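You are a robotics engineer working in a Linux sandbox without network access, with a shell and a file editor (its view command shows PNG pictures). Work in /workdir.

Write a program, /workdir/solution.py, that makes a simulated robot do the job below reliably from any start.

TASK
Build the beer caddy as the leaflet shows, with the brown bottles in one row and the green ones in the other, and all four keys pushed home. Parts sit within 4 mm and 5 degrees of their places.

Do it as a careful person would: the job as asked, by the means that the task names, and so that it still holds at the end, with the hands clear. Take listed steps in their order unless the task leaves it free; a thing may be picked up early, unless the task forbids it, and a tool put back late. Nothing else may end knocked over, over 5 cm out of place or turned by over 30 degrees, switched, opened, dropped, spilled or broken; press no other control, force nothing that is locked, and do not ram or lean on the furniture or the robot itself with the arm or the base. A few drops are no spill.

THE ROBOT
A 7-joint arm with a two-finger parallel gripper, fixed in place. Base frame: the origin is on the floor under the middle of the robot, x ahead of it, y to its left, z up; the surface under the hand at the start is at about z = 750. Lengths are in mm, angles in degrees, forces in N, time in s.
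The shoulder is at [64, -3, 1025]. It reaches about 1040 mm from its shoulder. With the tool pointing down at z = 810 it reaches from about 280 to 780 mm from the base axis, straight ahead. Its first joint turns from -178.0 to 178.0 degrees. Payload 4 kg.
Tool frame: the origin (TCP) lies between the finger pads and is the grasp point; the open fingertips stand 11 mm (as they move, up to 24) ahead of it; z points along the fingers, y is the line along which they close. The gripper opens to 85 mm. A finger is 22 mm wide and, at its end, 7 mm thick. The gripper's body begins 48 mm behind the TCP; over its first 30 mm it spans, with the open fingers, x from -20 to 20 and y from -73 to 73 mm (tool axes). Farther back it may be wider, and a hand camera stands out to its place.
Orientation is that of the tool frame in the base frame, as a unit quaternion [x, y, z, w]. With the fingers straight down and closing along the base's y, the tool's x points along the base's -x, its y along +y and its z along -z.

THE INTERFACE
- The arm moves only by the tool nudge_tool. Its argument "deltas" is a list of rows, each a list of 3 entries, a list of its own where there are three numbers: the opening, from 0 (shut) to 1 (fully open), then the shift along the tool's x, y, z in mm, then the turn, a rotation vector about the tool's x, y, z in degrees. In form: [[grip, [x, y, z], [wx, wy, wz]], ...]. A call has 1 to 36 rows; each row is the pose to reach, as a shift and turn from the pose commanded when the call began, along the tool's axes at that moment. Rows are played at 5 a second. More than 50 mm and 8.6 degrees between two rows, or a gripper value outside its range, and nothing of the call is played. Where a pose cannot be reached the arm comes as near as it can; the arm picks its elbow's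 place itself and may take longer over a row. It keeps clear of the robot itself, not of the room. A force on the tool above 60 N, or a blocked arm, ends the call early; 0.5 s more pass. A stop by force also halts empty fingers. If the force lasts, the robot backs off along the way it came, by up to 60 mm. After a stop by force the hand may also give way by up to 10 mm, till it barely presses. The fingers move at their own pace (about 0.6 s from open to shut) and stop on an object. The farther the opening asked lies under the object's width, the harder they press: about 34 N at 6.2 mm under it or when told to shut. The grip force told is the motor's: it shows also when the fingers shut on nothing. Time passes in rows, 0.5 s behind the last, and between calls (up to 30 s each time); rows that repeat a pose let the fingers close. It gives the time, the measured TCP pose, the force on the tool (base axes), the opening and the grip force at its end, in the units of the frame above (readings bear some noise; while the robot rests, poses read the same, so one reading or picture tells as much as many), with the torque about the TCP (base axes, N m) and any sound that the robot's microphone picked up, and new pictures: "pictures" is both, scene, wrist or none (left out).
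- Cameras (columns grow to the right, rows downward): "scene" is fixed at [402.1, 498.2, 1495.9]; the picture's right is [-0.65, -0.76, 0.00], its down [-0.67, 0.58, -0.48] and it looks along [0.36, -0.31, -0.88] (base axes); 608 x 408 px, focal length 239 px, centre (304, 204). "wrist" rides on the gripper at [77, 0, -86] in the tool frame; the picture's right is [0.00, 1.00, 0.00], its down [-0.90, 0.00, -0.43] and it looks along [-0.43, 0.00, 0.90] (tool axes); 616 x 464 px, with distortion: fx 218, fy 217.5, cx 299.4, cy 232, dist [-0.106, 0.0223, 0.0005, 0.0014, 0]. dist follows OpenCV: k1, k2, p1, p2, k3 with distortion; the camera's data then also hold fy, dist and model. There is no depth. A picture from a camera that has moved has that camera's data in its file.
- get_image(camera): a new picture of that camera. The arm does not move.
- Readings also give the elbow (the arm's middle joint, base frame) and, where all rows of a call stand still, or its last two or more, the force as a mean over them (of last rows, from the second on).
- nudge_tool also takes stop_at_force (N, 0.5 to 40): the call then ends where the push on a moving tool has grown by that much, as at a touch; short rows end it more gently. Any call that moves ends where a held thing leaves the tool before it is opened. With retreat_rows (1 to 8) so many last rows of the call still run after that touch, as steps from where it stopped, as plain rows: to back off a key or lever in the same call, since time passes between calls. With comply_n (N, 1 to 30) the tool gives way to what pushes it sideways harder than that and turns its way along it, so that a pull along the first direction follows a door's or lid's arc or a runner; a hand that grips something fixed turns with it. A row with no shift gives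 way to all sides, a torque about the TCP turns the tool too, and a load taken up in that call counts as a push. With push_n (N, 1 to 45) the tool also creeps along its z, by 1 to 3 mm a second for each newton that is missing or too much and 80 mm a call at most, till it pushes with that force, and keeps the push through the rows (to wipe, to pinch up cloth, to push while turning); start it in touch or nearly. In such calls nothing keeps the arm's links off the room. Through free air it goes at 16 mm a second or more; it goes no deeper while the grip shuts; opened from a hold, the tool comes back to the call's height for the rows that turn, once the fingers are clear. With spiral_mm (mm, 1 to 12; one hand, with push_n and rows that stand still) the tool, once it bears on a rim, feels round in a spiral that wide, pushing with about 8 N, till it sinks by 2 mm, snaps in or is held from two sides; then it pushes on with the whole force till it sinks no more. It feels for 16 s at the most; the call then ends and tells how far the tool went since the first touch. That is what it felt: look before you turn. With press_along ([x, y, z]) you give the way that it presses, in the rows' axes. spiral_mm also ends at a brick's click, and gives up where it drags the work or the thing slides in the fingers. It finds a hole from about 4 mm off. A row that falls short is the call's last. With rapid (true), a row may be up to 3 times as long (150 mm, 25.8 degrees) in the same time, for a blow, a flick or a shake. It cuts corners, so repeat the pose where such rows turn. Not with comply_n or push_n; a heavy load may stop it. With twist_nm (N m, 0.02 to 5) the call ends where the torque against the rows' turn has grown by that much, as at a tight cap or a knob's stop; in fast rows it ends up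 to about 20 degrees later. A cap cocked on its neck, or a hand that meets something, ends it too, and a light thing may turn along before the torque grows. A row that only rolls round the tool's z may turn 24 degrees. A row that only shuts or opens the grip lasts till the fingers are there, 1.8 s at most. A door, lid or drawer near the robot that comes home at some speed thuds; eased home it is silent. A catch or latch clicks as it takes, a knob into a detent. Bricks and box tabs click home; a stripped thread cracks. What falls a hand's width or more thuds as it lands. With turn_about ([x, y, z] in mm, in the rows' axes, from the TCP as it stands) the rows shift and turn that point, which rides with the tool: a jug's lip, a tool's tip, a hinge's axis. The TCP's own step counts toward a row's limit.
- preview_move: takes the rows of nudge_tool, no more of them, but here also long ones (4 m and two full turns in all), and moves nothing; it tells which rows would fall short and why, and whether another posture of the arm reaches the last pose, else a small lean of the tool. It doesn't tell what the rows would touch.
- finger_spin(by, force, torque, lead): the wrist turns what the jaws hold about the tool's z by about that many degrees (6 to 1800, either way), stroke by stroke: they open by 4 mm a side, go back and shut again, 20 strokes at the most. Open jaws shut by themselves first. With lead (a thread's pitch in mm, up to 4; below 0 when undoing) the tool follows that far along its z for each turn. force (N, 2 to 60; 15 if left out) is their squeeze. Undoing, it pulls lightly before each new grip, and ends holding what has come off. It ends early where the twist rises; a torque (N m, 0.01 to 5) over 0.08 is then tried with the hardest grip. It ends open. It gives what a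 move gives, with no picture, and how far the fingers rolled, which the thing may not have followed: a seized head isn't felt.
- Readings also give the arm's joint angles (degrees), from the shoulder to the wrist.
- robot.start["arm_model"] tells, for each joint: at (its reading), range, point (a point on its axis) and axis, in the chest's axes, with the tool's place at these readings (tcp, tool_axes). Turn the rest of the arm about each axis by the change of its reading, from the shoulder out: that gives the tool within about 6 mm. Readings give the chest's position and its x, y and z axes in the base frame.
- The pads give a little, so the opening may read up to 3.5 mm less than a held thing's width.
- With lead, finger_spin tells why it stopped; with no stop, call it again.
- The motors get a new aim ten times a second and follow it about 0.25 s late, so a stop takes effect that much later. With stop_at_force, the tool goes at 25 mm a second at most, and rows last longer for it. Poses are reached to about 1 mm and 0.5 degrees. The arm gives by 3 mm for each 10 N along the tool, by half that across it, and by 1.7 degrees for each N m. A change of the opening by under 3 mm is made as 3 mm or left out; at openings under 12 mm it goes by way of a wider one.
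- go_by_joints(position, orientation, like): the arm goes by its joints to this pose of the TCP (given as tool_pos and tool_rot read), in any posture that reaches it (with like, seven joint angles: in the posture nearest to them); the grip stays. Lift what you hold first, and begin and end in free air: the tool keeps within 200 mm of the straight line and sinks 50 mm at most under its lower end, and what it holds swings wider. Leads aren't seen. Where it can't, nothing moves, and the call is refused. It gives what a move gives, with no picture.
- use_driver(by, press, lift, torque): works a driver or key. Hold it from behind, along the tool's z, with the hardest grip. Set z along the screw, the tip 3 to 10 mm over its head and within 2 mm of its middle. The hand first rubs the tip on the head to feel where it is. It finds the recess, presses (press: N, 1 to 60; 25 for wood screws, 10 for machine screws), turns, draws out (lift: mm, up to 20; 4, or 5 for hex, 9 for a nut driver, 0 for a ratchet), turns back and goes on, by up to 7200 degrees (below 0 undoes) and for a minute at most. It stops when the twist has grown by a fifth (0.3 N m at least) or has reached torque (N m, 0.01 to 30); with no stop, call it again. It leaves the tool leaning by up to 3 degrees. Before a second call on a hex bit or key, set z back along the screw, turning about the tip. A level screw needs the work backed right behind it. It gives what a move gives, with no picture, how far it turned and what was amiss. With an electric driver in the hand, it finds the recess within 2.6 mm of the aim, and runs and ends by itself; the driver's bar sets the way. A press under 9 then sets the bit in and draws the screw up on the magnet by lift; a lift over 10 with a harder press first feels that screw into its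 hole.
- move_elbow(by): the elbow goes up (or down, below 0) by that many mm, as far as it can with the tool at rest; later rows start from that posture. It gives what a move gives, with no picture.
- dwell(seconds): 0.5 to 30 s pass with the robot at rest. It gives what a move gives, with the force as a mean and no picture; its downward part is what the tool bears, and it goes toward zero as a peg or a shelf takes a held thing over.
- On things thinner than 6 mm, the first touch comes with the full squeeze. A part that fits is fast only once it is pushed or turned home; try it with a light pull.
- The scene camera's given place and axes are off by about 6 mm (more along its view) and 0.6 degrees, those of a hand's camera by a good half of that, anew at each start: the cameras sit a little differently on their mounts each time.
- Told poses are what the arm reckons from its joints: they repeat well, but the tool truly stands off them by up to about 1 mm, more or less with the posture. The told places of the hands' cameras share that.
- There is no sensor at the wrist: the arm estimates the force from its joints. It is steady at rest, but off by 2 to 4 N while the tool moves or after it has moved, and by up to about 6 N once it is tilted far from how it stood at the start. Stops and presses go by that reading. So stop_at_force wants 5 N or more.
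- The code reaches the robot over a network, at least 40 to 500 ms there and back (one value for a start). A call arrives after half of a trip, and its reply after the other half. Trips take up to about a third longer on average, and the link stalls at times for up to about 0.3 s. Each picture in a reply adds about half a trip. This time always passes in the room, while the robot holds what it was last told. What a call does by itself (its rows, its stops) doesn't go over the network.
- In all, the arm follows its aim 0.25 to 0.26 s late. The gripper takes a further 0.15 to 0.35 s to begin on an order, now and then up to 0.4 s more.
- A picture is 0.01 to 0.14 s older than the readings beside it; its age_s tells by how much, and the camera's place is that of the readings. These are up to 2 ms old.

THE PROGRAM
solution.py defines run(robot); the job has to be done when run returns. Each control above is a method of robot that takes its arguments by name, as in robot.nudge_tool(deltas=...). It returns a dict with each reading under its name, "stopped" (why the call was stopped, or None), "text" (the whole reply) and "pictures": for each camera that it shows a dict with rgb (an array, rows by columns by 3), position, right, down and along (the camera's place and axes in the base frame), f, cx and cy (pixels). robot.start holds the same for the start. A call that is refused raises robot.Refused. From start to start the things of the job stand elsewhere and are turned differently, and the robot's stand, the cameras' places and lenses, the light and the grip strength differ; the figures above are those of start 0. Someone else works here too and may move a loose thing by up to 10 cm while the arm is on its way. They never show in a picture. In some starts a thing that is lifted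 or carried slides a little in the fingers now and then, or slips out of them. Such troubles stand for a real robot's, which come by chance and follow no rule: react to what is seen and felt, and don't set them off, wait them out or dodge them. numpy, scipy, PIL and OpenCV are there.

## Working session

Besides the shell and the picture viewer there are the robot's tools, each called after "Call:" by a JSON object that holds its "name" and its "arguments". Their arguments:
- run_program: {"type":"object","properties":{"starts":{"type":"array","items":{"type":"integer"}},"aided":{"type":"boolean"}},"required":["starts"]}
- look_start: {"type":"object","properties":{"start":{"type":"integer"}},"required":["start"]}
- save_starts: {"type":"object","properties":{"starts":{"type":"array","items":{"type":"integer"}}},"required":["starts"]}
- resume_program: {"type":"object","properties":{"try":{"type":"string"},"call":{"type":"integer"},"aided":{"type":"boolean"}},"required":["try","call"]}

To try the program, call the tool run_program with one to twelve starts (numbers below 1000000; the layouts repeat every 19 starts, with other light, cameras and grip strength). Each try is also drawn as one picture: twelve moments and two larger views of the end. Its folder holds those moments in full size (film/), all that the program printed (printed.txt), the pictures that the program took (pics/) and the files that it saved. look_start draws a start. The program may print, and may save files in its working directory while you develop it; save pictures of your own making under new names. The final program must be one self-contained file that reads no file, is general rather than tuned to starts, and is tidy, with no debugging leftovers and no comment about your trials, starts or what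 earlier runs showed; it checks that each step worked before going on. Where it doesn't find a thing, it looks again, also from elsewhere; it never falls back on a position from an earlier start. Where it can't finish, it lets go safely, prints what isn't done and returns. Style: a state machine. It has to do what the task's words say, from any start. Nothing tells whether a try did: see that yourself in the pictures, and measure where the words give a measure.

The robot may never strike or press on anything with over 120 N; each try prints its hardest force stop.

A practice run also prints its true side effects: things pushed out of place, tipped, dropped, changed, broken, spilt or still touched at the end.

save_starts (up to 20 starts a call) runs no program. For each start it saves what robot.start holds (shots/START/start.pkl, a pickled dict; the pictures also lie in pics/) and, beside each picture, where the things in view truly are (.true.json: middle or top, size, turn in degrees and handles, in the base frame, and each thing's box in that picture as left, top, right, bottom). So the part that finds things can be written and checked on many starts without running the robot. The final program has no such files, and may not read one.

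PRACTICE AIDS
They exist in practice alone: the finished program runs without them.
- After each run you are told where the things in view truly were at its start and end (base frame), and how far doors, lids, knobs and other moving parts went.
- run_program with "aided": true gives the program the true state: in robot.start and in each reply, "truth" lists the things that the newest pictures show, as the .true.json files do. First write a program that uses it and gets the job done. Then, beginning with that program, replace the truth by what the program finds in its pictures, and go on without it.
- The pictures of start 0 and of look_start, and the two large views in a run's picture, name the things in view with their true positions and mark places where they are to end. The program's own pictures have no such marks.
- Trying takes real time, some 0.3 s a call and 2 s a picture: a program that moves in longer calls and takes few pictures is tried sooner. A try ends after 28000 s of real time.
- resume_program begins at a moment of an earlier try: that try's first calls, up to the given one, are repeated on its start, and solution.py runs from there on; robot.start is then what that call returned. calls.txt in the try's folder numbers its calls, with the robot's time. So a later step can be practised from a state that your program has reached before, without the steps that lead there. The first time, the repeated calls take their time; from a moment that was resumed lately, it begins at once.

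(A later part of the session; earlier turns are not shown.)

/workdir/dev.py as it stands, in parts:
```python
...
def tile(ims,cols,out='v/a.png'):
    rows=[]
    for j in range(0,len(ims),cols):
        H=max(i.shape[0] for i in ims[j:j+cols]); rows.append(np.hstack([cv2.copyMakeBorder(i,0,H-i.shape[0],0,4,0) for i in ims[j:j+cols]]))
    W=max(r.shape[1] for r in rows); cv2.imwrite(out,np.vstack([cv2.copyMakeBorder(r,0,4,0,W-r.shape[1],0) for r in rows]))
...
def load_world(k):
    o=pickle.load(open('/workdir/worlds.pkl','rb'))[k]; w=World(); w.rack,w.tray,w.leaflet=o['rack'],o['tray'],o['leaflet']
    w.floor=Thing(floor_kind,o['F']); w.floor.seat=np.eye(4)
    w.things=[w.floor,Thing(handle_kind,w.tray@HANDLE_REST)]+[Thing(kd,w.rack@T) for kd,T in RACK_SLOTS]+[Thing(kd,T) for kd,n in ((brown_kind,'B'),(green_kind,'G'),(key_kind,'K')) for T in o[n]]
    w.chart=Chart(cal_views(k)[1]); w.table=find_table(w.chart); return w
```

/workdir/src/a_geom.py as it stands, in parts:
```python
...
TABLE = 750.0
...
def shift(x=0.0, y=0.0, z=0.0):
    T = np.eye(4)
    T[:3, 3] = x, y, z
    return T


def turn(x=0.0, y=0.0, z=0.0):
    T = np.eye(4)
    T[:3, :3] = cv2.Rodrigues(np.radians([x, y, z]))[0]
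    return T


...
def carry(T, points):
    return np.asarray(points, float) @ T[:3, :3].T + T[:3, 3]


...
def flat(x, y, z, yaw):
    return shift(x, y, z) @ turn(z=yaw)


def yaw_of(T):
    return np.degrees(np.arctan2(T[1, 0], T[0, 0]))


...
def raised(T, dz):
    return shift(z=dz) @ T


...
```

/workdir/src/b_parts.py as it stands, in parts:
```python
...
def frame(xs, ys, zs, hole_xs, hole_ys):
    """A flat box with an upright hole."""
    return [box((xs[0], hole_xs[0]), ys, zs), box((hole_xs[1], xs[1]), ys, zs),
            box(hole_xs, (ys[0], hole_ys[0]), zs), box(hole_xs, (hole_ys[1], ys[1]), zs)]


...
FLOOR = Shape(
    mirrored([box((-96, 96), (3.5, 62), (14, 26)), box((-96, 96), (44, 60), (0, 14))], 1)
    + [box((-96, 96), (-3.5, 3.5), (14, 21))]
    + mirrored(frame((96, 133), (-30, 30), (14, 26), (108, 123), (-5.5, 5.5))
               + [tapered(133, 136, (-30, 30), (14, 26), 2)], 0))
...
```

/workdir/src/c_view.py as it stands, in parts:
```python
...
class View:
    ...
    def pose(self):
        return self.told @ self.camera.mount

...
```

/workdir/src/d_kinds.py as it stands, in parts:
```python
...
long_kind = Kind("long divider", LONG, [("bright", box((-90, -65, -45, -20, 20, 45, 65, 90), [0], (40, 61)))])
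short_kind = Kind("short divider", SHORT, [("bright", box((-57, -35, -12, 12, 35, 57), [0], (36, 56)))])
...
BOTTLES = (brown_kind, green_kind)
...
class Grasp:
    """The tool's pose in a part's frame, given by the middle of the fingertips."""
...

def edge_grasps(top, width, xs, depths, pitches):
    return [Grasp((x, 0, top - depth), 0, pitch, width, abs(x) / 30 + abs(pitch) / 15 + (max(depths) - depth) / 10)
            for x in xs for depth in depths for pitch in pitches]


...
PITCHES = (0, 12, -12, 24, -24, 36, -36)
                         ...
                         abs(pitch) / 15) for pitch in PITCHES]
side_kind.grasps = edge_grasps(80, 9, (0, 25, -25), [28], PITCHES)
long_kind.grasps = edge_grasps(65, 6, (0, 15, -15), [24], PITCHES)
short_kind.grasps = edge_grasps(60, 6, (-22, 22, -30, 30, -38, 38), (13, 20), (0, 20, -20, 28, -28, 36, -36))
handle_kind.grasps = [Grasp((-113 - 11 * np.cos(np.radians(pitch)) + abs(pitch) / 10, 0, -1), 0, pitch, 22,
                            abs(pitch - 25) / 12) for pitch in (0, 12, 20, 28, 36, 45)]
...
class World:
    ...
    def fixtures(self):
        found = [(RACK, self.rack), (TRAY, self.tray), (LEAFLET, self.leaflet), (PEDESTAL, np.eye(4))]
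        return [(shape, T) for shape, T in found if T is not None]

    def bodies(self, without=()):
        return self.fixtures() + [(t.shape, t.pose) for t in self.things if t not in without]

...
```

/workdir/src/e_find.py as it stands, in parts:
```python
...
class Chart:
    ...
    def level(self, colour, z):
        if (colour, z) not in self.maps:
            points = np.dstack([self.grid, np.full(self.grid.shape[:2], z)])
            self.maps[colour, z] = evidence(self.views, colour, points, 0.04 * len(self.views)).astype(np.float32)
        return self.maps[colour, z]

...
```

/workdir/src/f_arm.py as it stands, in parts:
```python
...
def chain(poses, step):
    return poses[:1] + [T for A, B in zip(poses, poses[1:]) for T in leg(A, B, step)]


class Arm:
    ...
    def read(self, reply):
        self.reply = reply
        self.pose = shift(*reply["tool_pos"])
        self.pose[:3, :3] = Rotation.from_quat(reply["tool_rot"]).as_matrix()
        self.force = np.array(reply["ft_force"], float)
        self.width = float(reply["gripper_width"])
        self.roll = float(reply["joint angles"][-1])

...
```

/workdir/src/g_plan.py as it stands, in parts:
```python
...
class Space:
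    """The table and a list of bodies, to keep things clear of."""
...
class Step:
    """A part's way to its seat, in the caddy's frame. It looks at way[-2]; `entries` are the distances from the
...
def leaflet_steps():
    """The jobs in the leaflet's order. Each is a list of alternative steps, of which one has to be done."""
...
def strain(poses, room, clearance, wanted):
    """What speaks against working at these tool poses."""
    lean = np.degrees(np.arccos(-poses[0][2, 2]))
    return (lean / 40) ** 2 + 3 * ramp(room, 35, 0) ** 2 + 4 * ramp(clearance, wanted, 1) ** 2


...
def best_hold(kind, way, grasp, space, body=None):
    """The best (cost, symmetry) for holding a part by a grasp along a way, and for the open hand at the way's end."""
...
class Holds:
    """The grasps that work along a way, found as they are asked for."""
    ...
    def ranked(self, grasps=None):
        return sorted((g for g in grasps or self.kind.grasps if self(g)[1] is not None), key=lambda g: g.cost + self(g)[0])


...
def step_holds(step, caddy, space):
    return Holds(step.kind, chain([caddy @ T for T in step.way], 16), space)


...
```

```bash
cd /workdir && cat src/g_plan.py dev.py t16.py mk.sh
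```

```text
# ---------------------------------------------------------------- planning

STANDOFF = 50.0
FAR = 30.0


class Space:
    """The table and a list of bodies, to keep things clear of."""

    def __init__(self, bodies):
        self.bodies = [(shape, inv(T)) for shape, T in bodies]
        corners = [carry(T, shape.corners) for shape, T in bodies]
        self.low = np.array([c.min(0) for c in corners]).reshape(-1, 3)
        self.high = np.array([c.max(0) for c in corners]).reshape(-1, 3)

    def clearance(self, points, enough=FAR, table=True):
        """The least distance of the points from anything, up to `enough`."""
        low, high = points.min(0), points.max(0)
        least = min(enough, low[2] - TABLE) if table else enough
        for index in np.flatnonzero(np.all((self.low < high + least) & (self.high > low - least), 1)):
            shape, back = self.bodies[index]
            local = carry(back, points)
            near = np.all((local > shape.low - least) & (local < shape.high + least), 1)
            if near.any():
                least = min(least, shape.distance(local[near]).min())
            if least < 0:
                break
        return least

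    def hand_clearance(self, poses, opening, enough=FAR, least=0.0):
        """The hand's and the forearm's clearance along some poses; the search ends once it is under `least`."""
        for T in poses:
            enough = self.clearance(carry(T, hand_points(opening)), enough)
            if enough >= least and T[2, 3] - HAND_LENGTH * T[2, 2] < TABLE + 380:
                forearm = np.linspace(T[:3, 3] - HAND_LENGTH * T[:3, 2], posture(T)[2], 8)[:6]
                enough = self.clearance(forearm, enough + 75) - 75
            if enough < least:
                break
        return enough


class Step:
    """A part's way to its seat, in the caddy's frame. It looks at way[-2]; `entries` are the distances from the
    seat at which it has to slip into something."""

    def __init__(self, kind, title, way, entries):
        self.kind, self.title, self.way, self.entries = kind, title, way, entries


def leaflet_steps():
    """The jobs in the leaflet's order. Each is a list of alternative steps, of which one has to be done."""
    def key(title, spin, z):
        seat = turn(z=spin) @ shift(115.3, 0, z - 22)
        return [Step(key_kind, title, [seat @ shift(22, 0, 55), seat @ shift(2, 0, 28), seat], [22])]

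    def bottle(kind, x, y):
        return [Step(kind, kind.name, [shift(0.5 * x, 1.3 * y, 240), shift(0.5 * x, 1.3 * y, 135), shift(x, y, 124),
                                       shift(x, y, 26)], [89, 60])]

    jobs = [[Step(end_kind, "end", [turn(z=spin) @ flat(x, 0, z, 90) for x, z in ((165, 45), (150, 4), (102, 0))], [40])]
            for spin in (0, 180)]
    jobs += [key("floor key", spin, 26) for spin in (0, 180)]
    jobs += [[Step(side_kind, "side", [shift(0, s * 90, 150), shift(0, s * 67.5, 122), shift(0, s * 67.5, 35)], [40])]
             for s in (1, -1)]
    jobs += [[Step(long_kind, "long divider", [flat(0, 0, 285, 20), flat(0, 0, 50, 20), shift(z=36), shift(z=21)], [5])]]
    jobs += [[Step(short_kind, "short divider", [flat(0.3 * x, 0, 215, 90), flat(0.3 * x, 0, 135, 90), flat(x, 0, 122, 90),
                                                 flat(x, 0, 26, 90)], [89, 30])] for x in (32.2, -32.2)]
    jobs += [bottle(kind, x, y) for kind, y in zip(BOTTLES, (33, -33)) for x in (65.6, -65.6, 0)]
    jobs += [[Step(handle_kind, "handle", [turn(z=spin) @ shift(x, 0, z) for x, z in ((275, 250), (254, 238.1), (0, 238.1))],
                   [244, 40]) for spin in (0, 180)]]
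    return jobs + [key("handle key", spin, 254) for spin in (0, 180)]


def strain(poses, room, clearance, wanted):
    """What speaks against working at these tool poses."""
    lean = np.degrees(np.arccos(-poses[0][2, 2]))
    return (lean / 40) ** 2 + 3 * ramp(room, 35, 0) ** 2 + 4 * ramp(clearance, wanted, 1) ** 2


def nearest_first(kind, pose, grasp):
    """The part's pose under each of its symmetries, with the tool's pose; the most upright and relaxed ones first."""
    offers = []
    for spin in kind.symmetries:
        T = pose @ spin @ grasp.hold
        room = reach_room([T]) if T[2, 2] < 0.05 else -1
        if room > 2:
            offers.append((strain([T], room, FAR, 9), spin))
    return sorted(offers, key=lambda offer: offer[0])


def best_hold(kind, way, grasp, space, body=None):
    """The best (cost, symmetry) for holding a part by a grasp along a way, and for the open hand at the way's end."""
    best = np.inf, None
    tight = 1.5 if kind is key_kind else 2.5
    for bound, spin in nearest_first(kind, way[-1], grasp):
        if bound >= best[0]:
            break
        held = [T @ spin @ grasp.hold for T in reversed(way)]
        away = [held[0] @ shift(z=-back) for back in np.linspace(0, STANDOFF, 5)]
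        clearance = space.hand_clearance(away[:1], grasp.opening, 9, tight)
        room = reach_room(away[:0:-1] + held) if clearance >= tight else -1
        if room > 2:
            clearance = space.hand_clearance(away[1:], grasp.opening, clearance, tight)
            clearance = space.hand_clearance(held, grasp.width, clearance, tight)
            cost = strain(held, room, clearance, 3 * tight)
            if clearance >= tight and cost < best[0]:
                best = cost, spin
    return best


def lift_way(kind, pose):
    """A loose part's way up from where it is, last pose first."""
    return [raised(pose, dz) for dz in ((0,) if kind is floor_kind else (45, 30, 15, 0))]


class Holds:
    """The grasps that work along a way, found as they are asked for."""

    def __init__(self, kind, way, space):
        self.kind, self.way, self.space, self.known = kind, way, space, {}

    def __call__(self, grasp):
        if grasp not in self.known:
            self.known[grasp] = best_hold(self.kind, self.way, grasp, self.space)
        return self.known[grasp]

    def ranked(self, grasps=None):
        return sorted((g for g in grasps or self.kind.grasps if self(g)[1] is not None), key=lambda g: g.cost + self(g)[0])


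def shared_grasp(first, second, grasps, bound=np.inf):
    """The cheapest (cost, grasp) that works at both places."""
    best = bound, None
    for grasp in sorted(grasps, key=lambda g: g.cost):
        if grasp.cost + first(grasp)[0] < best[0] and grasp.cost + first(grasp)[0] + second(grasp)[0] < best[0]:
            best = grasp.cost + first(grasp)[0] + second(grasp)[0], grasp
    return best


def step_holds(step, caddy, space):
    return Holds(step.kind, chain([caddy @ T for T in step.way], 16), space)


def on_bare_table(world, points):
    cells = np.round((points[:, :2] - world.chart.low) / world.chart.cell).astype(int)
    return np.all((cells >= 0) & (cells < world.table.shape[::-1])) and world.table[cells[:, 1], cells[:, 0]].all()


def choose_site(world, jobs):
    """Places for the caddy at which all steps can be done, the best first."""
    bodies = world.bodies([world.floor] + [t for t in world.things if t.kind in BOTTLES and tilt_of(t.pose) > 45])
    space, offers = Space(bodies), []
    stages = [(0, 1.0), (1, 1.0), (2, 1.5), (3, 1.5), (15, 1.0), (7, 0.5), (8, 0.5), (16, 0.5), (17, 0.5)]
    plan = box(np.linspace(-165, 165, 34), np.linspace(-92, 92, 19), [12])
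    middle = (carry(world.rack, (0, 66, 0))[1] + carry(world.tray, (0, -80, 0))[1]) / 2
    for x, y, yaw in box(range(370, 621, 25), middle + np.arange(-60, 61, 20), range(0, 180, 12)):
        site = flat(x, y, TABLE, yaw)
        clearance = space.clearance(carry(site, plan), 40, False)
        if clearance > 5 and on_bare_table(world, carry(site, plan)):
            offers.append((2 * ramp(clearance, 40, 5) ** 2 + norm(site[:2, 3] - world.floor.pose[:2, 3]) / 400, site))
    sites = []
    for cost, site in sorted(offers, key=lambda offer: offer[0]):
        bound = min([c for c, _ in sites] + [np.inf])
        for index, weight in stages:
            if cost >= bound:
                break
            built = [(FLOOR, site)] + [(job[0].kind.shape, site @ job[0].way[-1]) for job in jobs[:index]]
            there = Space((bodies if index < 15 else world.fixtures()) + built)
            best = np.inf
            for step in jobs[index]:
                holds = step_holds(step, site, there)
                best = shared_grasp(holds, lambda grasp: (0.0,), step.kind.grasps, best)[0]
            cost += weight * best
        if cost < bound:
            sites.append((cost, site))
    return [site for _, site in reversed(sites)]


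def route(start, roll, goal, space, opening, load=None):
    """Rows from one tool pose to another that keep the hand, and the points of its load, clear of everything."""
    def clearance(T, enough):
        enough = space.hand_clearance([T], opening, enough, enough)
        return enough if load is None or enough < 0 else space.clearance(carry(T, load), enough)

    ends = [(T[:3, 3], space.hand_clearance([T], opening)) for T in (start, goal)]
    if load is not None:
        ends = [(at, space.clearance(carry(T, load), gap)) for (at, gap), T in zip(ends, (start, goal))]

    def free(A, B, winding=0):
        poses = leg(A, B, 18, winding, 5.0)
        for T in poses[2::4] + poses[0::4] + poses[1::2]:
            wanted = min([22.0] + [gap - 2 + 0.15 * norm(T[:3, 3] - at) for at, gap in ends])
            if clearance(T, wanted) < wanted:
                return False
        return True

    def escapes(T, roll, chance, count):
        """Poses that the tool gets to from T, going up and in."""
        inward = T[:3, 3] * (1, 1, 0) * (460 / norm(T[:2, 3]) - 1)
        upright = hand_pose(T[:3, 3], bearing(T[:3, 1]) - 90)
        found = [[T]]
        for dz, pull, right in itertools.product((60, 130, 210, 300), (0.0, 0.7), (0.0, 1.0)):
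            if right and T[2, 2] < -0.99 or pull and norm(inward) < 60:
                continue
            via = shift(*pull * inward + dz * UP + count * chance.normal(0, (35, 35, 15))) @ blend(T, upright, [right])[0]
            for way in ([T, via], [T, raised(T, dz / 2), via], [T, T @ shift(z=-dz / 2), via]):
                if reach_room(chain(way, 60), roll) >= 0 and all(map(free, way, way[1:])):
                    found.append(way)
                    break
        return found

    chance = np.random.default_rng(1)
    if reach_room([start] + leg(start, goal), roll) >= 0 and free(start, goal):
        return leg(start, goal)
    for attempt in range(4):
        pairs = itertools.product(escapes(start, roll, chance, attempt), escapes(goal, None, chance, attempt))
        for out, back in sorted(pairs, key=lambda p: norm(np.diff([T[:3, 3] for T in p[0] + p[1][::-1]], axis=0)).sum()):
            for winding in (0, 1, -1):
                across = leg(out[-1], back[-1], 40, winding)
                rows = chain(out, 40) + [out[-1]] + across + chain(back[::-1], 40)
                if reach_room(rows, roll) >= 0 and free(out[-1], back[-1], winding):
                    return rows[1:]
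    return None
import glob,json,pickle,os,sys
exec(''.join(open(f).read() for f in sorted(glob.glob('/workdir/src/*.py'))))
NOMINAL=shift(77,0,-86); NOMINAL[:3,:3]=np.array([[0,1,0],[-0.9027,0,-0.4303],[-0.4303,0,0.9027]]).T
def loadview(path,mount,opening=85.):
    d=json.load(open(path+'.json')); d['rgb']=cv2.imread(path+'.png')[...,::-1]
    if not isinstance(mount,Camera): c=Camera(); c.mount=mount; mount=c
    v=View(d,mount,None,opening); v.tool=v.told@inv(NOMINAL)
    return v
def overlay(v,things,s=3,crop=None,others=(),pad=25):
    im=cv2.resize(v.rgb[...,::-1].astype('u1'),None,fx=s,fy=s,interpolation=cv2.INTER_CUBIC); al=[]
    for sh,T in things:
        P=carry(T,sh.edges(carry(inv(T),v.eye))[0]); ok=v.sees(P,list(things)+list(others))
        for u in v.pixels(P[ok]):
            c=((u+.5)*s-.5); al.append(c); cv2.circle(im,(int(c[0]*16),int(c[1]*16)),12,(255,0,255),-1,cv2.LINE_AA,4)
    if crop is None and al:
        al=np.array(al); l,t=np.maximum(al.min(0)-pad*s,0).astype(int); r,b=(al.max(0)+pad*s).astype(int); return im[t:b,l:r]
    if crop is None: return im
    l,t,r,b=[int(c*s) for c in crop]; return im[t:b,l:r]
def tile(ims,cols,out='v/a.png'):
    rows=[]
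    for j in range(0,len(ims),cols):
        H=max(i.shape[0] for i in ims[j:j+cols]); rows.append(np.hstack([cv2.copyMakeBorder(i,0,H-i.shape[0],0,4,0) for i in ims[j:j+cols]]))
    W=max(r.shape[1] for r in rows); cv2.imwrite(out,np.vstack([cv2.copyMakeBorder(r,0,4,0,W-r.shape[1],0) for r in rows]))
def rectv(v,T,xr,yr,s=4,grid=10,lab=20,axes=(0,1),gamma=1):
    xs=np.arange(xr[0],xr[1],1/s); ys=np.arange(yr[1],yr[0],-1/s); X,Y=np.meshgrid(xs,ys)
    P=T[:3,3]+X[...,None]*T[:3,axes[0]]+Y[...,None]*T[:3,axes[1]]; u=v.pixels(P).astype('f4')
    im=cv2.remap(v.rgb[...,::-1].astype('u1'),u[...,0],u[...,1],cv2.INTER_CUBIC); im=(255*(im/255.)**gamma).astype('u1')
    if grid:
        ov=im.copy()
        for g in range(int(np.ceil(xr[0]/grid))*grid,int(xr[1])+1,grid): a=int(round((g-xr[0])*s)); cv2.line(ov,(a,0),(a,len(ys)),(255,255,0),1)
        for g in range(int(np.ceil(yr[0]/grid))*grid,int(yr[1])+1,grid): a=int(round((yr[1]-g)*s)); cv2.line(ov,(0,a),(len(xs),a),(255,255,0),1)
        im=cv2.addWeighted(im,.7,ov,.3,0)
        for g in range(int(np.ceil(xr[0]/lab))*lab,int(xr[1])+1,lab): cv2.putText(im,str(g),(int((g-xr[0])*s)+1,12),0,.42,(255,0,255),1)
        for g in range(int(np.ceil(yr[0]/lab))*lab,int(yr[1])+1,lab): cv2.putText(im,str(g),(1,int((yr[1]-g)*s)-1),0,.42,(255,0,255),1)
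    return im
def edge_report(views,shape,T,others=(),reach=2.5,minn=6):
    """per straight edge: least-squares 3D offset of the picture edges"""
    groups={}
    for v in views:
        pts,ways=shape.edges(carry(inv(T),v.eye)); P=carry(T,pts); ok=v.sees(P,[(shape,T)]+list(others))
        if not ok.any(): continue
        tgt,ac,con=find_edges(v,P[ok],ways[ok]@T[:3,:3].T,reach)
        at=v.pixels(P[ok]); r=np.sum((tgt-at)*ac,1)
        J=np.array([np.sum((v.pixels(P[ok]+.1*T[:3,k])-at)*ac,1)/.1 for k in range(3)]).T
        for p,w,ri,j,c in zip(pts[ok],ways[ok],r,J,con):
            if c<8: continue
            w=w*np.sign(w[np.argmax(np.abs(w))]); key=tuple(np.round(np.r_[w,p-w*(p@w)],1)+0.); groups.setdefault(key,[]).append(np.r_[j,ri])
    for k,g in sorted(groups.items()):
        g=np.array(g)
        if len(g)<minn: continue
        w=np.ones(len(g))
        for _ in range(6):
            A=(g[:,:3].T*w)@g[:,:3]+np.eye(3)*.05; d=np.linalg.solve(A,g[:,:3].T@(w*g[:,3])); e=g[:,3]-g[:,:3]@d; w=1/(1+(e/.4)**2)
        sd=np.sqrt(np.diag(np.linalg.inv(A)))*.4
        print('dir',*[float(x) for x in k[:3]],'at',*[float(x) for x in k[3:]],'n',len(g),'off',' '.join('%5.2f'%x if s<.5 else '    -' for x,s in zip(d,sd)),'med %.2f'%np.median(np.abs(e)))
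np.set_printoptions(precision=2,suppress=True,linewidth=160)
def survey_paths(k): return [f[:-4] for f in sorted(glob.glob(f'/workdir/sv/{k}/*_wrist.png'))][1:]
def truth(k):
    out={}
    for f in glob.glob(f'/workdir/shots/{k}/pics/*.true.json'):
        for t in json.load(open(f))['things']:
            if not any(np.allclose(t['centre'],u['centre']) for u in out.get(t['name'],[])): out.setdefault(t['name'],[]).append(t)
    return out
def cal_views(k):
    c=pickle.load(open('/workdir/cal.pkl','rb'))[k]
    cam=Camera(); cam.mount=c['mount']; vs=[loadview(p,cam) for p in survey_paths(k)]; balance(vs)
    return c,vs
def gridded(im,xr,yr,s,grid=20):
    ov=im.copy(); H,W=im.shape[:2]
    for g in range(int(np.ceil(xr[0]/grid))*grid,int(xr[1])+1,grid): a=int(round((g-xr[0])*s)); cv2.line(ov,(a,0),(a,H),(255,255,0),1)
    for g in range(int(np.ceil(yr[0]/grid))*grid,int(yr[1])+1,grid): a=int(round((yr[1]-g)*s)); cv2.line(ov,(0,a),(W,a),(255,255,0),1)
    im=cv2.addWeighted(im,.8,ov,.2,0)
    for g in range(int(np.ceil(xr[0]/grid/2))*grid*2,int(xr[1])+1,grid*2): cv2.putText(im,str(g),(int((g-xr[0])*s)+1,12),0,.42,(255,0,255),1)
    for g in range(int(np.ceil(yr[0]/grid/2))*grid*2,int(yr[1])+1,grid*2): cv2.putText(im,str(g),(1,int((yr[1]-g)*s)-1),0,.42,(255,0,255),1)
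    return im
def load_world(k):
    o=pickle.load(open('/workdir/worlds.pkl','rb'))[k]; w=World(); w.rack,w.tray,w.leaflet=o['rack'],o['tray'],o['leaflet']
    w.floor=Thing(floor_kind,o['F']); w.floor.seat=np.eye(4)
    w.things=[w.floor,Thing(handle_kind,w.tray@HANDLE_REST)]+[Thing(kd,w.rack@T) for kd,T in RACK_SLOTS]+[Thing(kd,T) for kd,n in ((brown_kind,'B'),(green_kind,'G'),(key_kind,'K')) for T in o[n]]
    w.chart=Chart(cal_views(k)[1]); w.table=find_table(w.chart); return w
exec(open('dev.py').read())
import time
for k in map(int,sys.argv[1:]):
    w=load_world(k); jobs=leaflet_steps(); t0=time.time(); S=choose_site(w,jobs)
    ys,xs=np.nonzero(w.table)
    print(k,'%.0fs'%(time.time()-t0),'table x',190+3*xs.min(),190+3*xs.max(),'y',3*ys.min()-750,3*ys.max()-750,[(int(s[0,3]),int(s[1,3]),round(yaw_of(s))) for s in S])
#!/bin/bash
# mk.sh [extra files] -> solution.py
cd /workdir; cat src/*.py "$@" > solution.py; python3 -m pyflakes solution.py 2>/dev/null; python3 -c "import ast;ast.parse(open('solution.py').read())"; wc -l solution.py
```

View /workdir/start0/pics/000_scene.png

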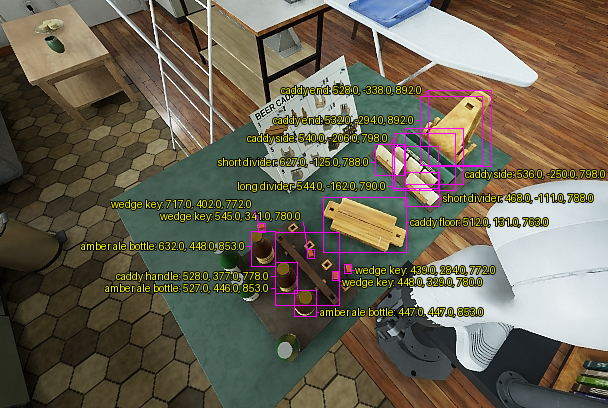

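```bash
cd /workdir && cat > t17.py <<'E'
exec(open('dev.py').read())
ims=[]
for k in map(int,sys.argv[1:]):
    w=load_world(k)
    g=w.chart.level('table',TABLE)
    im=cv2.cvtColor((g*255).astype('u1'),cv2.COLOR_GRAY2BGR)
    cs,_=cv2.findContours(w.table.astype('u1'),0,1); cv2.drawContours(im,cs,-1,(0,0,255),1)
    for sh,T in w.bodies():
        for s in sh.solids:
            P=(carry(T,s)[:,:2]-w.chart.low)/3
            cv2.polylines(im,[cv2.convexHull(P.astype('i4'))],True,(255,200,0),1)
    ims.append(im)
tile(ims,len(ims))
E
python3 t17.py 0 1 2 3
```

```text
(no output)
```

View /workdir/v/a.png

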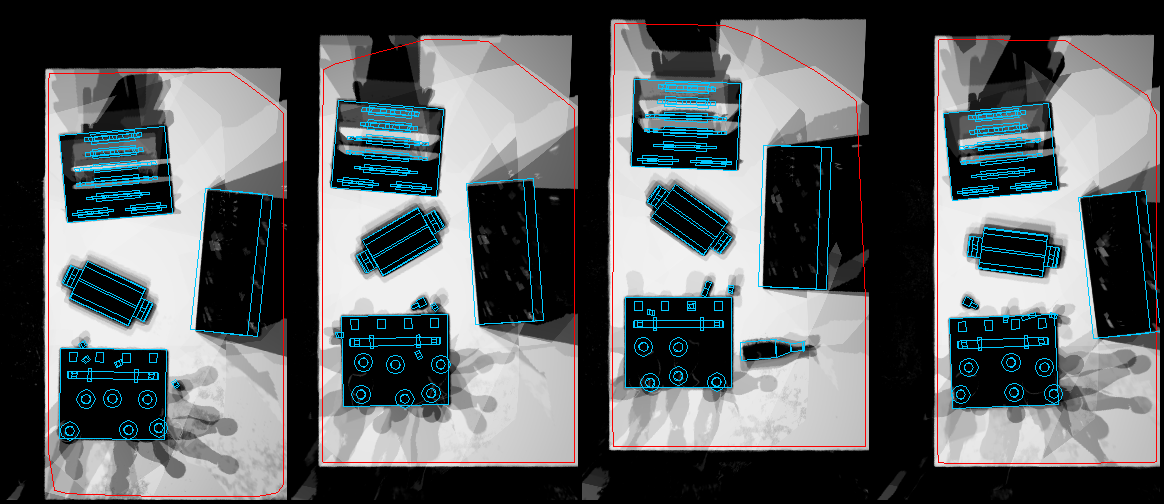

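```bash
cd /workdir && cat > t18.py <<'E'
exec(open('dev.py').read())
import time
k=int(sys.argv[1]); w=load_world(k); jobs=leaflet_steps()
print(w.floor.pose[:2,3],yaw_of(w.floor.pose))
site=flat(*map(float,sys.argv[2:4]),TABLE,float(sys.argv[4]))
bodies=w.bodies([w.floor])
for index,job in enumerate(jobs):
    built = [(FLOOR, site)] + [(j[0].kind.shape, site @ j[0].way[-1]) for j in jobs[:index]]
    there = Space((bodies if index < 15 else w.fixtures()) + built)
    for step in job:
        t0=time.time(); h=step_holds(step,site,there); r=h.ranked()
        print(index,step.title,'%.1fs'%(time.time()-t0),len(r),'of',len(step.kind.grasps),[(step.kind.grasps.index(g),round(g.cost+h(g)[0],1)) for g in r[:5]])
E
python3 t18.py 0 540 100 0; python3 t18.py 0 520 100 90; python3 t18.py 0 520 100 45
```

```text
[513.18 130.59] 25.189625721555533
0 end 0.2s 4 of 7 [(3, np.float64(4.3)), (4, np.float64(4.3)), (6, np.float64(4.9)), (5, np.float64(4.9))]
1 end 0.0s 7 of 7 [(0, np.float64(0.0)), (1, np.float64(0.9)), (2, np.float64(0.9)), (4, np.float64(2.0)), (3, np.float64(2.0))]
2 floor key 0.2s 0 of 60 []
3 floor key 0.1s 0 of 60 []
4 side 0.2s 7 of 21 [(0, np.float64(0.0)), (7, np.float64(0.8)), (2, np.float64(1.2)), (16, np.float64(1.9)), (9, np.float64(2.1))]
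5 side 0.0s 5 of 21 [(0, np.float64(0.0)), (7, np.float64(0.8)), (2, np.float64(1.4)), (16, np.float64(2.1)), (9, np.float64(2.4))]
6 long divider 0.2s 3 of 21 [(7, np.float64(0.8)), (16, np.float64(2.1)), (2, np.float64(2.7))]
7 short divider 0.2s 0 of 84 []
8 short divider 0.2s 0 of 84 []
9 brown bottle 0.4s 7 of 12 [(2, np.float64(1.2)), (1, np.float64(1.3)), (4, np.float64(2.0)), (3, np.float64(2.1)), (0, np.float64(2.6))]
10 brown bottle 0.2s 1 of 12 [(0, np.float64(1.5))]
11 brown bottle 0.7s 7 of 12 [(2, np.float64(1.1)), (1, np.float64(1.2)), (0, np.float64(1.9)), (4, np.float64(2.0)), (3, np.float64(2.0))]
12 green bottle 0.3s 7 of 12 [(2, np.float64(1.1)), (1, np.float64(1.9)), (4, np.float64(2.1)), (0, np.float64(2.2)), (3, np.float64(2.7))]
13 green bottle 0.2s 1 of 12 [(0, np.float64(1.3))]
14 green bottle 0.6s 7 of 12 [(2, np.float64(1.0)), (1, np.float64(1.2)), (0, np.float64(1.6)), (4, np.float64(2.2)), (3, np.float64(2.2))]
15 handle 0.1s 0 of 6 []
15 handle 0.0s 0 of 6 []
16 handle key 0.1s 0 of 60 []
17 handle key 0.1s 10 of 60 [(1, np.float64(2.2)), (5, np.float64(2.3)), (9, np.float64(2.6)), (12, np.float64(2.8)), (8, np.float64(3.0))]
[513.18 130.59] 25.189625721555533
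0 end 0.1s 7 of 7 [(0, np.float64(0.1)), (2, np.float64(0.9)), (1, np.float64(1.6)), (4, np.float64(2.0)), (3, np.float64(2.0))]
1 end 0.0s 5 of 7 [(0, np.float64(0.0)), (2, np.float64(0.9)), (1, np.float64(1.6)), (4, np.float64(2.2)), (6, np.float64(5.3))]
2 floor key 0.2s 3 of 60 [(8, np.float64(2.3)), (12, np.float64(2.6)), (17, np.float64(3.6))]
3 floor key 0.1s 1 of 60 [(8, np.float64(2.3))]
4 side 0.1s 7 of 21 [(0, np.float64(0.0)), (7, np.float64(0.8)), (2, np.float64(0.9)), (9, np.float64(1.7)), (16, np.float64(1.7))]
5 side 0.1s 7 of 21 [(0, np.float64(0.0)), (7, np.float64(0.8)), (2, np.float64(0.9)), (9, np.float64(1.7)), (16, np.float64(1.7))]
6 long divider 0.1s 3 of 21 [(7, np.float64(0.7)), (16, np.float64(1.6)), (2, np.float64(2.2))]
7 short divider 0.1s 0 of 84 []
8 short divider 0.0s 0 of 84 []
9 brown bottle 0.3s 7 of 12 [(1, np.float64(1.2)), (2, np.float64(1.2)), (0, np.float64(1.2)), (4, np.float64(2.1)), (3, np.float64(2.1))]
10 brown bottle 0.3s 7 of 12 [(0, np.float64(1.1)), (1, np.float64(1.5)), (2, np.float64(1.5)), (4, np.float64(2.6)), (3, np.float64(2.6))]
11 brown bottle 0.5s 7 of 12 [(2, np.float64(1.0)), (0, np.float64(1.1)), (1, np.float64(1.2)), (4, np.float64(2.0)), (3, np.float64(2.0))]
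12 green bottle 0.3s 7 of 12 [(2, np.float64(1.9)), (1, np.float64(1.9)), (0, np.float64(2.3)), (4, np.float64(2.3)), (3, np.float64(2.3))]
13 green bottle 0.2s 6 of 12 [(0, np.float64(2.0)), (1, np.float64(2.6)), (2, np.float64(2.6)), (4, np.float64(3.4)), (3, np.float64(3.4))]
14 green bottle 0.5s 7 of 12 [(2, np.float64(1.1)), (1, np.float64(1.3)), (0, np.float64(2.1)), (4, np.float64(2.1)), (3, np.float64(2.2))]
15 handle 0.1s 0 of 6 []
15 handle 0.0s 3 of 6 [(0, np.float64(2.7)), (1, np.float64(3.0)), (2, np.float64(3.9))]
16 handle key 0.1s 6 of 60 [(0, np.float64(2.3)), (1, np.float64(2.5)), (4, np.float64(3.6)), (5, np.float64(3.8)), (8, np.float64(5.0))]
17 handle key 0.1s 16 of 60 [(0, np.float64(2.1)), (1, np.float64(2.3)), (4, np.float64(2.4)), (5, np.float64(2.6)), (8, np.float64(2.9))]
[513.18 130.59] 25.189625721555533
0 end 0.1s 7 of 7 [(1, np.float64(1.2)), (2, np.float64(1.2)), (0, np.float64(1.3)), (4, np.float64(2.0)), (3, np.float64(2.0))]
1 end 0.0s 7 of 7 [(0, np.float64(0.0)), (1, np.float64(0.9)), (2, np.float64(0.9)), (4, np.float64(2.0)), (3, np.float64(2.0))]
2 floor key 0.2s 0 of 60 []
3 floor key 0.2s 3 of 60 [(8, np.float64(3.5)), (12, np.float64(4.0)), (16, np.float64(5.4))]
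4 side 0.1s 7 of 21 [(0, np.float64(0.0)), (7, np.float64(0.8)), (2, np.float64(1.5)), (16, np.float64(2.2)), (9, np.float64(2.4))]
5 side 0.1s 7 of 21 [(0, np.float64(0.0)), (7, np.float64(0.8)), (2, np.float64(1.0)), (16, np.float64(1.8)), (9, np.float64(1.8))]
6 long divider 0.1s 3 of 21 [(7, np.float64(0.7)), (16, np.float64(2.0)), (2, np.float64(2.5))]
7 short divider 0.1s 0 of 84 []
8 short divider 0.1s 0 of 84 []
9 brown bottle 0.3s 7 of 12 [(2, np.float64(1.0)), (1, np.float64(1.2)), (0, np.float64(1.6)), (3, np.float64(2.0)), (4, np.float64(2.0))]
10 brown bottle 0.2s 3 of 12 [(0, np.float64(1.1)), (1, np.float64(3.0)), (2, np.float64(3.0))]
11 brown bottle 0.6s 7 of 12 [(2, np.float64(1.0)), (1, np.float64(1.2)), (0, np.float64(1.3)), (4, np.float64(2.0)), (3, np.float64(2.0))]
12 green bottle 0.3s 7 of 12 [(2, np.float64(1.2)), (1, np.float64(1.3)), (4, np.float64(2.0)), (3, np.float64(2.0)), (0, np.float64(2.3))]
13 green bottle 0.2s 1 of 12 [(0, np.float64(1.5))]
14 green bottle 0.7s 7 of 12 [(2, np.float64(1.1)), (1, np.float64(1.3)), (0, np.float64(1.8)), (3, np.float64(2.0)), (4, np.float64(2.0))]
15 handle 0.1s 0 of 6 []
15 handle 0.0s 3 of 6 [(1, np.float64(2.5)), (2, np.float64(2.6)), (0, np.float64(2.7))]
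16 handle key 0.1s 2 of 60 [(0, np.float64(3.5)), (1, np.float64(3.7))]
17 handle key 0.1s 18 of 60 [(0, np.float64(2.0)), (4, np.float64(2.1)), (1, np.float64(2.2)), (5, np.float64(2.3)), (8, np.float64(2.4))]
```

```bash
cd /workdir && cat t11.py && sed -n 1,12p runs/005_start0/calls.txt && ls runs/005_start0 && cat shots/0/pics/000_wrist.true.json | head -c 1500
```

```text
exec(open('dev.py').read())
import time
def d(T,U,per=360): 
    return 'NONE' if T is None else '%.1f/%.1f'%(norm(T[:2,3]-U[:2,3]),abs(wrap(yaw_of(T)-yaw_of(U),per)))
_pk=Chart.peaks; last=[0]
def pk(self,*a,**k):
    r=_pk(self,*a,**k); last[0]=r[0][0]; return r
Chart.peaks=pk
W={}
for k in map(int,sys.argv[1:]) if len(sys.argv)>1 else range(19):
    c,vs=cal_views(k); t=truth(k); t0=time.time(); ch=Chart(vs); w=World()
    F=find_floor(ch); s=['%.2f'%last[0]]; w.rack=find_rack(ch); s+=['%.2f'%last[0]]; w.tray=find_tray(ch); s+=['%.2f'%last[0]]; w.leaflet=find_leaflet(ch); s+=['%.2f'%last[0]]; t1=time.time()
    print(k,d(F,c['F'],180),d(w.rack,c['R']),d(w.tray,c['H']),*s,'leaf',None if w.leaflet is None else (w.leaflet[:2,3],round(yaw_of(w.leaflet))),end=' ')
    B=find_bottles(ch,w,brown_kind,3); G=find_bottles(ch,w,green_kind,3); t2=time.time(); K=find_keys(ch,w,4); t3=time.time()
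    print('%.0f %.0f %.0f s'%(t1-t0,t2-t1,t3-t2))
    print('   B',*['%.1f'%min([norm(carry(T,BOTTLE.centre)-b['centre']) for T in B]+[99]) for b in t['amber ale bottle']],'G',*['%d,%d,%d'%tuple(carry(T,BOTTLE.centre)) for T in G],end=' K ')
    for q in t['wedge key']:
        T=min(K,key=lambda T:norm(carry(T,KEY.centre)-q['centre'])); print('%.1f t%d/%d'%(norm(carry(T,KEY.centre)-q['centre']),tilt_of(T),q['tilt']),'y%d'%abs(wrap(yaw_of(T)-q['yaw'],180)) if q['tilt']==0 else '',end='| ')
    print(); W[k]=dict(F=F,rack=w.rack,tray=w.tray,leaflet=w.leaflet,B=B,G=G,K=K)
if len(W)==19: pickle.dump(W,open('worlds.pkl','wb'))
1 2.3 s nudge_tool
2 6.1 s nudge_tool
3 8.3 s nudge_tool
4 9.8 s nudge_tool
5 11.0 s nudge_tool
6 11.1 s get_image
7 12.6 s nudge_tool
8 12.6 s get_image
9 15.2 s nudge_tool
10 19.5 s nudge_tool
11 20.7 s nudge_tool
12 21.7 s nudge_tool
calls.txt
film
film.png
pics
printed.txt
solution.py
{"time_s": 0.0, "things": [{"name": "caddy floor", "centre": [512.0, 131.0, 763.0], "size": [272.0, 124.0, 26.0], "yaw": 25.0, "tilt": 0, "foot_top_z": [750.0, 776.0], "box": [145, 215, 252, 327]}, {"name": "caddy end", "centre": [528.0, -338.0, 892.0], "size": [12.0, 172.0, 268.0], "yaw": -95.0, "tilt": 0, "foot_top_z": [758.0, 1026.0]}, {"name": "caddy side", "centre": [536.0, -250.0, 798.0], "size": [244.0, 9.0, 80.0], "yaw": -5.0, "tilt": 0, "foot_top_z": [758.0, 838.0], "box": [-19, 234, 51, 348]}, {"name": "short divider", "centre": [468.0, -111.0, 788.0], "size": [6.0, 124.0, 60.0], "yaw": -95.0, "tilt": 0, "foot_top_z": [758.0, 818.0], "box": [52, 230, 103, 299]}, {"name": "caddy end", "centre": [532.0, -294.0, 892.0], "size": [12.0, 172.0, 268.0], "yaw": -95.0, "tilt": 0, "foot_top_z": [758.0, 1026.0], "box": [-19, 248, 23, 352]}, {"name": "caddy side", "centre":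 [540.0, -206.0, 798.0], "size": [244.0, 9.0, 80.0], "yaw": -5.0, "tilt": 0, "foot_top_z": [758.0, 838.0], "box": [-9, 236, 78, 348]}, {"name": "short divider", "centre": [627.0, -125.0, 788.0], "size": [6.0, 124.0, 60.0], "yaw": -95.0, "tilt": 0, "foot_top_z": [758.0, 818.0], "box": [84, 291, 123, 336]}, {"name": "long divider", "centre": [544.0, -162.0, 790.0], "size": [190.0, 6.0, 65.0], "yaw": -5.0, "tilt": 0, "foot_top_z": [758.0, 823.0], "box": [38, 255, 92, 336]}, {"name": "caddy handle", "centre": [528.0, 377.0, 778.0], "size": [272.0, 22.0, 16.0], "yaw": 1.0, "tilt": 0, "foot_top_z": [770.0, 786.0], 
```

```bash
cd /workdir && python3 - <<'E'
import re
s=open('src/d_kinds.py').read()
s=s.replace('''def edge_grasps(top, width, xs, depths, pitches):
    return [Grasp((x, 0, top - depth), 0, pitch, width, abs(x) / 30 + abs(pitch) / 15 + (max(depths) - depth) / 10)
            for x in xs for depth in depths for pitch in pitches]
''','''def edge_grasps(z, width, xs, gap=8.0):
    return [Grasp((x, 0, z), 0, pitch, width, abs(x) / 30 + abs(pitch) / 15, gap) for x in xs for pitch in PITCHES]
''')
s=s.replace('''side_kind.grasps = edge_grasps(80, 9, (0, 25, -25), [28], PITCHES)
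long_kind.grasps = edge_grasps(65, 6, (0, 15, -15), [24], PITCHES)
short_kind.grasps = edge_grasps(60, 6, (-22, 22, -30, 30, -38, 38), (13, 20), (0, 20, -20, 28, -28, 36, -36))
''','''side_kind.grasps = edge_grasps(52, 9, (0, 25, -25))
long_kind.grasps = edge_grasps(41, 6, (0, 15, -15))
short_kind.grasps = edge_grasps(38, 6, (-19, 19), 5.0)
''')
open('src/d_kinds.py','w').write(s)
s=open('src/g_plan.py').read()
a=s.index('class Step:'); b=s.index('def strain(')
s=s[:a]+'''class Step:
    """A part's way to where it is let go: in the caddy's frame if that is a seat, else in the base frame.

    The robot takes a look at way[-2]. `entries` are the distances from the way's end at which the part has to
    slip into something.
    """

    def __init__(self, kind, title, way, entries=(), seat=None):
        self.kind, self.title, self.way, self.entries, self.seat = kind, title, way, entries, seat

    def placed(self, caddy):
        return self.way if self.seat is None else [caddy @ T for T in self.way]


def rest_step(kind, pose):
    return Step(kind, "set down the " + kind.name, [raised(pose, 45), raised(pose, 12), pose])


def leaflet_jobs():
    """The jobs in the leaflet's order. Each is a list of alternative steps, of which one has to be done."""
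    def seated(kind, title, way, entries):
        return Step(kind, title, way, entries, way[-1])

    def end(spin):
        return [seated(end_kind, "end", [turn(z=spin) @ flat(x, 0, z, 90) for x, z in ((165, 45), (150, 4), (102, 0))], [40])]

    def key(title, spin, z):
        seat = turn(z=spin) @ shift(115.3, 0, z - 22)
        return [seated(key_kind, title, [seat @ shift(22, 0, 55), seat @ shift(2, 0, 28), seat], [22])]

    def side(sign):
        return [seated(side_kind, "side", [shift(0, sign * y, z) for y, z in ((90, 150), (67.5, 122), (67.5, 35))], [40])]

    def short(x):
        """It leans away from the end and is let go a little early, which keeps the knuckles off the end."""
        leaning = shift(x, 0, 78) @ turn(y=-2.4 * np.sign(x)) @ shift(z=-78)
        way = [flat(0.3 * x, 0, z, 90) for z in (215, 135)] + [leaning @ flat(0, 0, z, 90) for z in (122, 36)]
        return [Step(short_kind, "short divider", way, [79, 20], flat(x, 0, 26, 90))]

    def bottle(kind, x, y):
        way = [shift(0.5 * x, 1.3 * y, 240), shift(0.5 * x, 1.3 * y, 135), shift(x, y, 124), shift(x, y, 26)]
        return [seated(kind, kind.name, way, [89, 60])]

    long_way = [flat(0, 0, 285, 20), flat(0, 0, 50, 20), shift(z=36), shift(z=21)]
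    handle_way = [shift(275, 0, 250), shift(254, 0, 238.1), shift(0, 0, 238.1)]
    return ([end(0), end(180), key("floor key", 0, 26), key("floor key", 180, 26), side(1), side(-1),
             [seated(long_kind, "long divider", long_way, [5])], short(32.2), short(-32.2)]
            + [bottle(kind, x, y) for kind, y in zip(BOTTLES, (33, -33)) for x in (65.6, -65.6, 0)]
            + [[seated(handle_kind, "handle", [turn(z=spin) @ T for T in handle_way], [244, 40]) for spin in (0, 180)],
               key("handle key", 0, 254), key("handle key", 180, 254)])


'''+s[b:]
s=s.replace('def best_hold(kind, way, grasp, space, body=None):','def best_hold(kind, way, grasp, space):')
s=s.replace('tight = 1.5 if kind is key_kind else 2.5','tight = 1.5 if kind in (key_kind, short_kind) else 2.5')
s=s.replace('''    return Holds(step.kind, chain([caddy @ T for T in step.way], 16), space)''','''    return Holds(step.kind, chain(step.placed(caddy), 16), space)''')
s=s.replace('site @ job[0].way[-1])','site @ job[0].seat)')
open('src/g_plan.py','w').write(s)
E
sed -i 's/leaflet_steps/leaflet_jobs/; s/j\[0\].way\[-1\]/j[0].seat/; s/round(g.cost+h(g)\[0\],1)/round(float(g.cost+h(g)[0]),1)/' t18.py t16.py; python3 t18.py 0 520 100 90 | sed -n 7,11p; python3 t16.py 0 1 2 3 4 5
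```

```text
5 side 0.1s 7 of 21 [(0, 0.0), (7, 0.8), (2, 0.9), (9, 1.7), (16, 1.7)]
6 long divider 0.1s 3 of 21 [(7, 0.7), (16, 1.6), (2, 2.2)]
7 short divider 0.1s 6 of 14 [(0, 1.8), (7, 1.8), (1, 3.5), (9, 3.7), (8, 3.8)]
8 short divider 0.0s 6 of 14 [(7, 1.8), (0, 1.8), (1, 3.5), (9, 3.7), (8, 3.8)]
9 brown bottle 0.3s 7 of 12 [(1, 1.2), (2, 1.2), (0, 1.2), (4, 2.1), (3, 2.1)]
0 42s table x 334 1039 y -534 738 [(545, 99, 84)]
1 16s table x 283 1039 y -633 636 [(445, 10, 96)]
2 35s table x 280 1039 y -681 588 [(445, -50, 96), (495, -70, 24)]
3 4s table x 382 1039 y -633 639 [(595, 17, 84)]
4 31s table x 283 1039 y -729 537 [(420, -90, 96), (470, -110, 24), (470, -90, 24), (470, -130, 12)]
5 48s table x 280 1039 y -681 588 [(495, -49, 96), (520, -49, 96), (545, -49, 96), (470, -49, 36), (495, -49, 36), (495, -69, 24), (470, -49, 24)]
```

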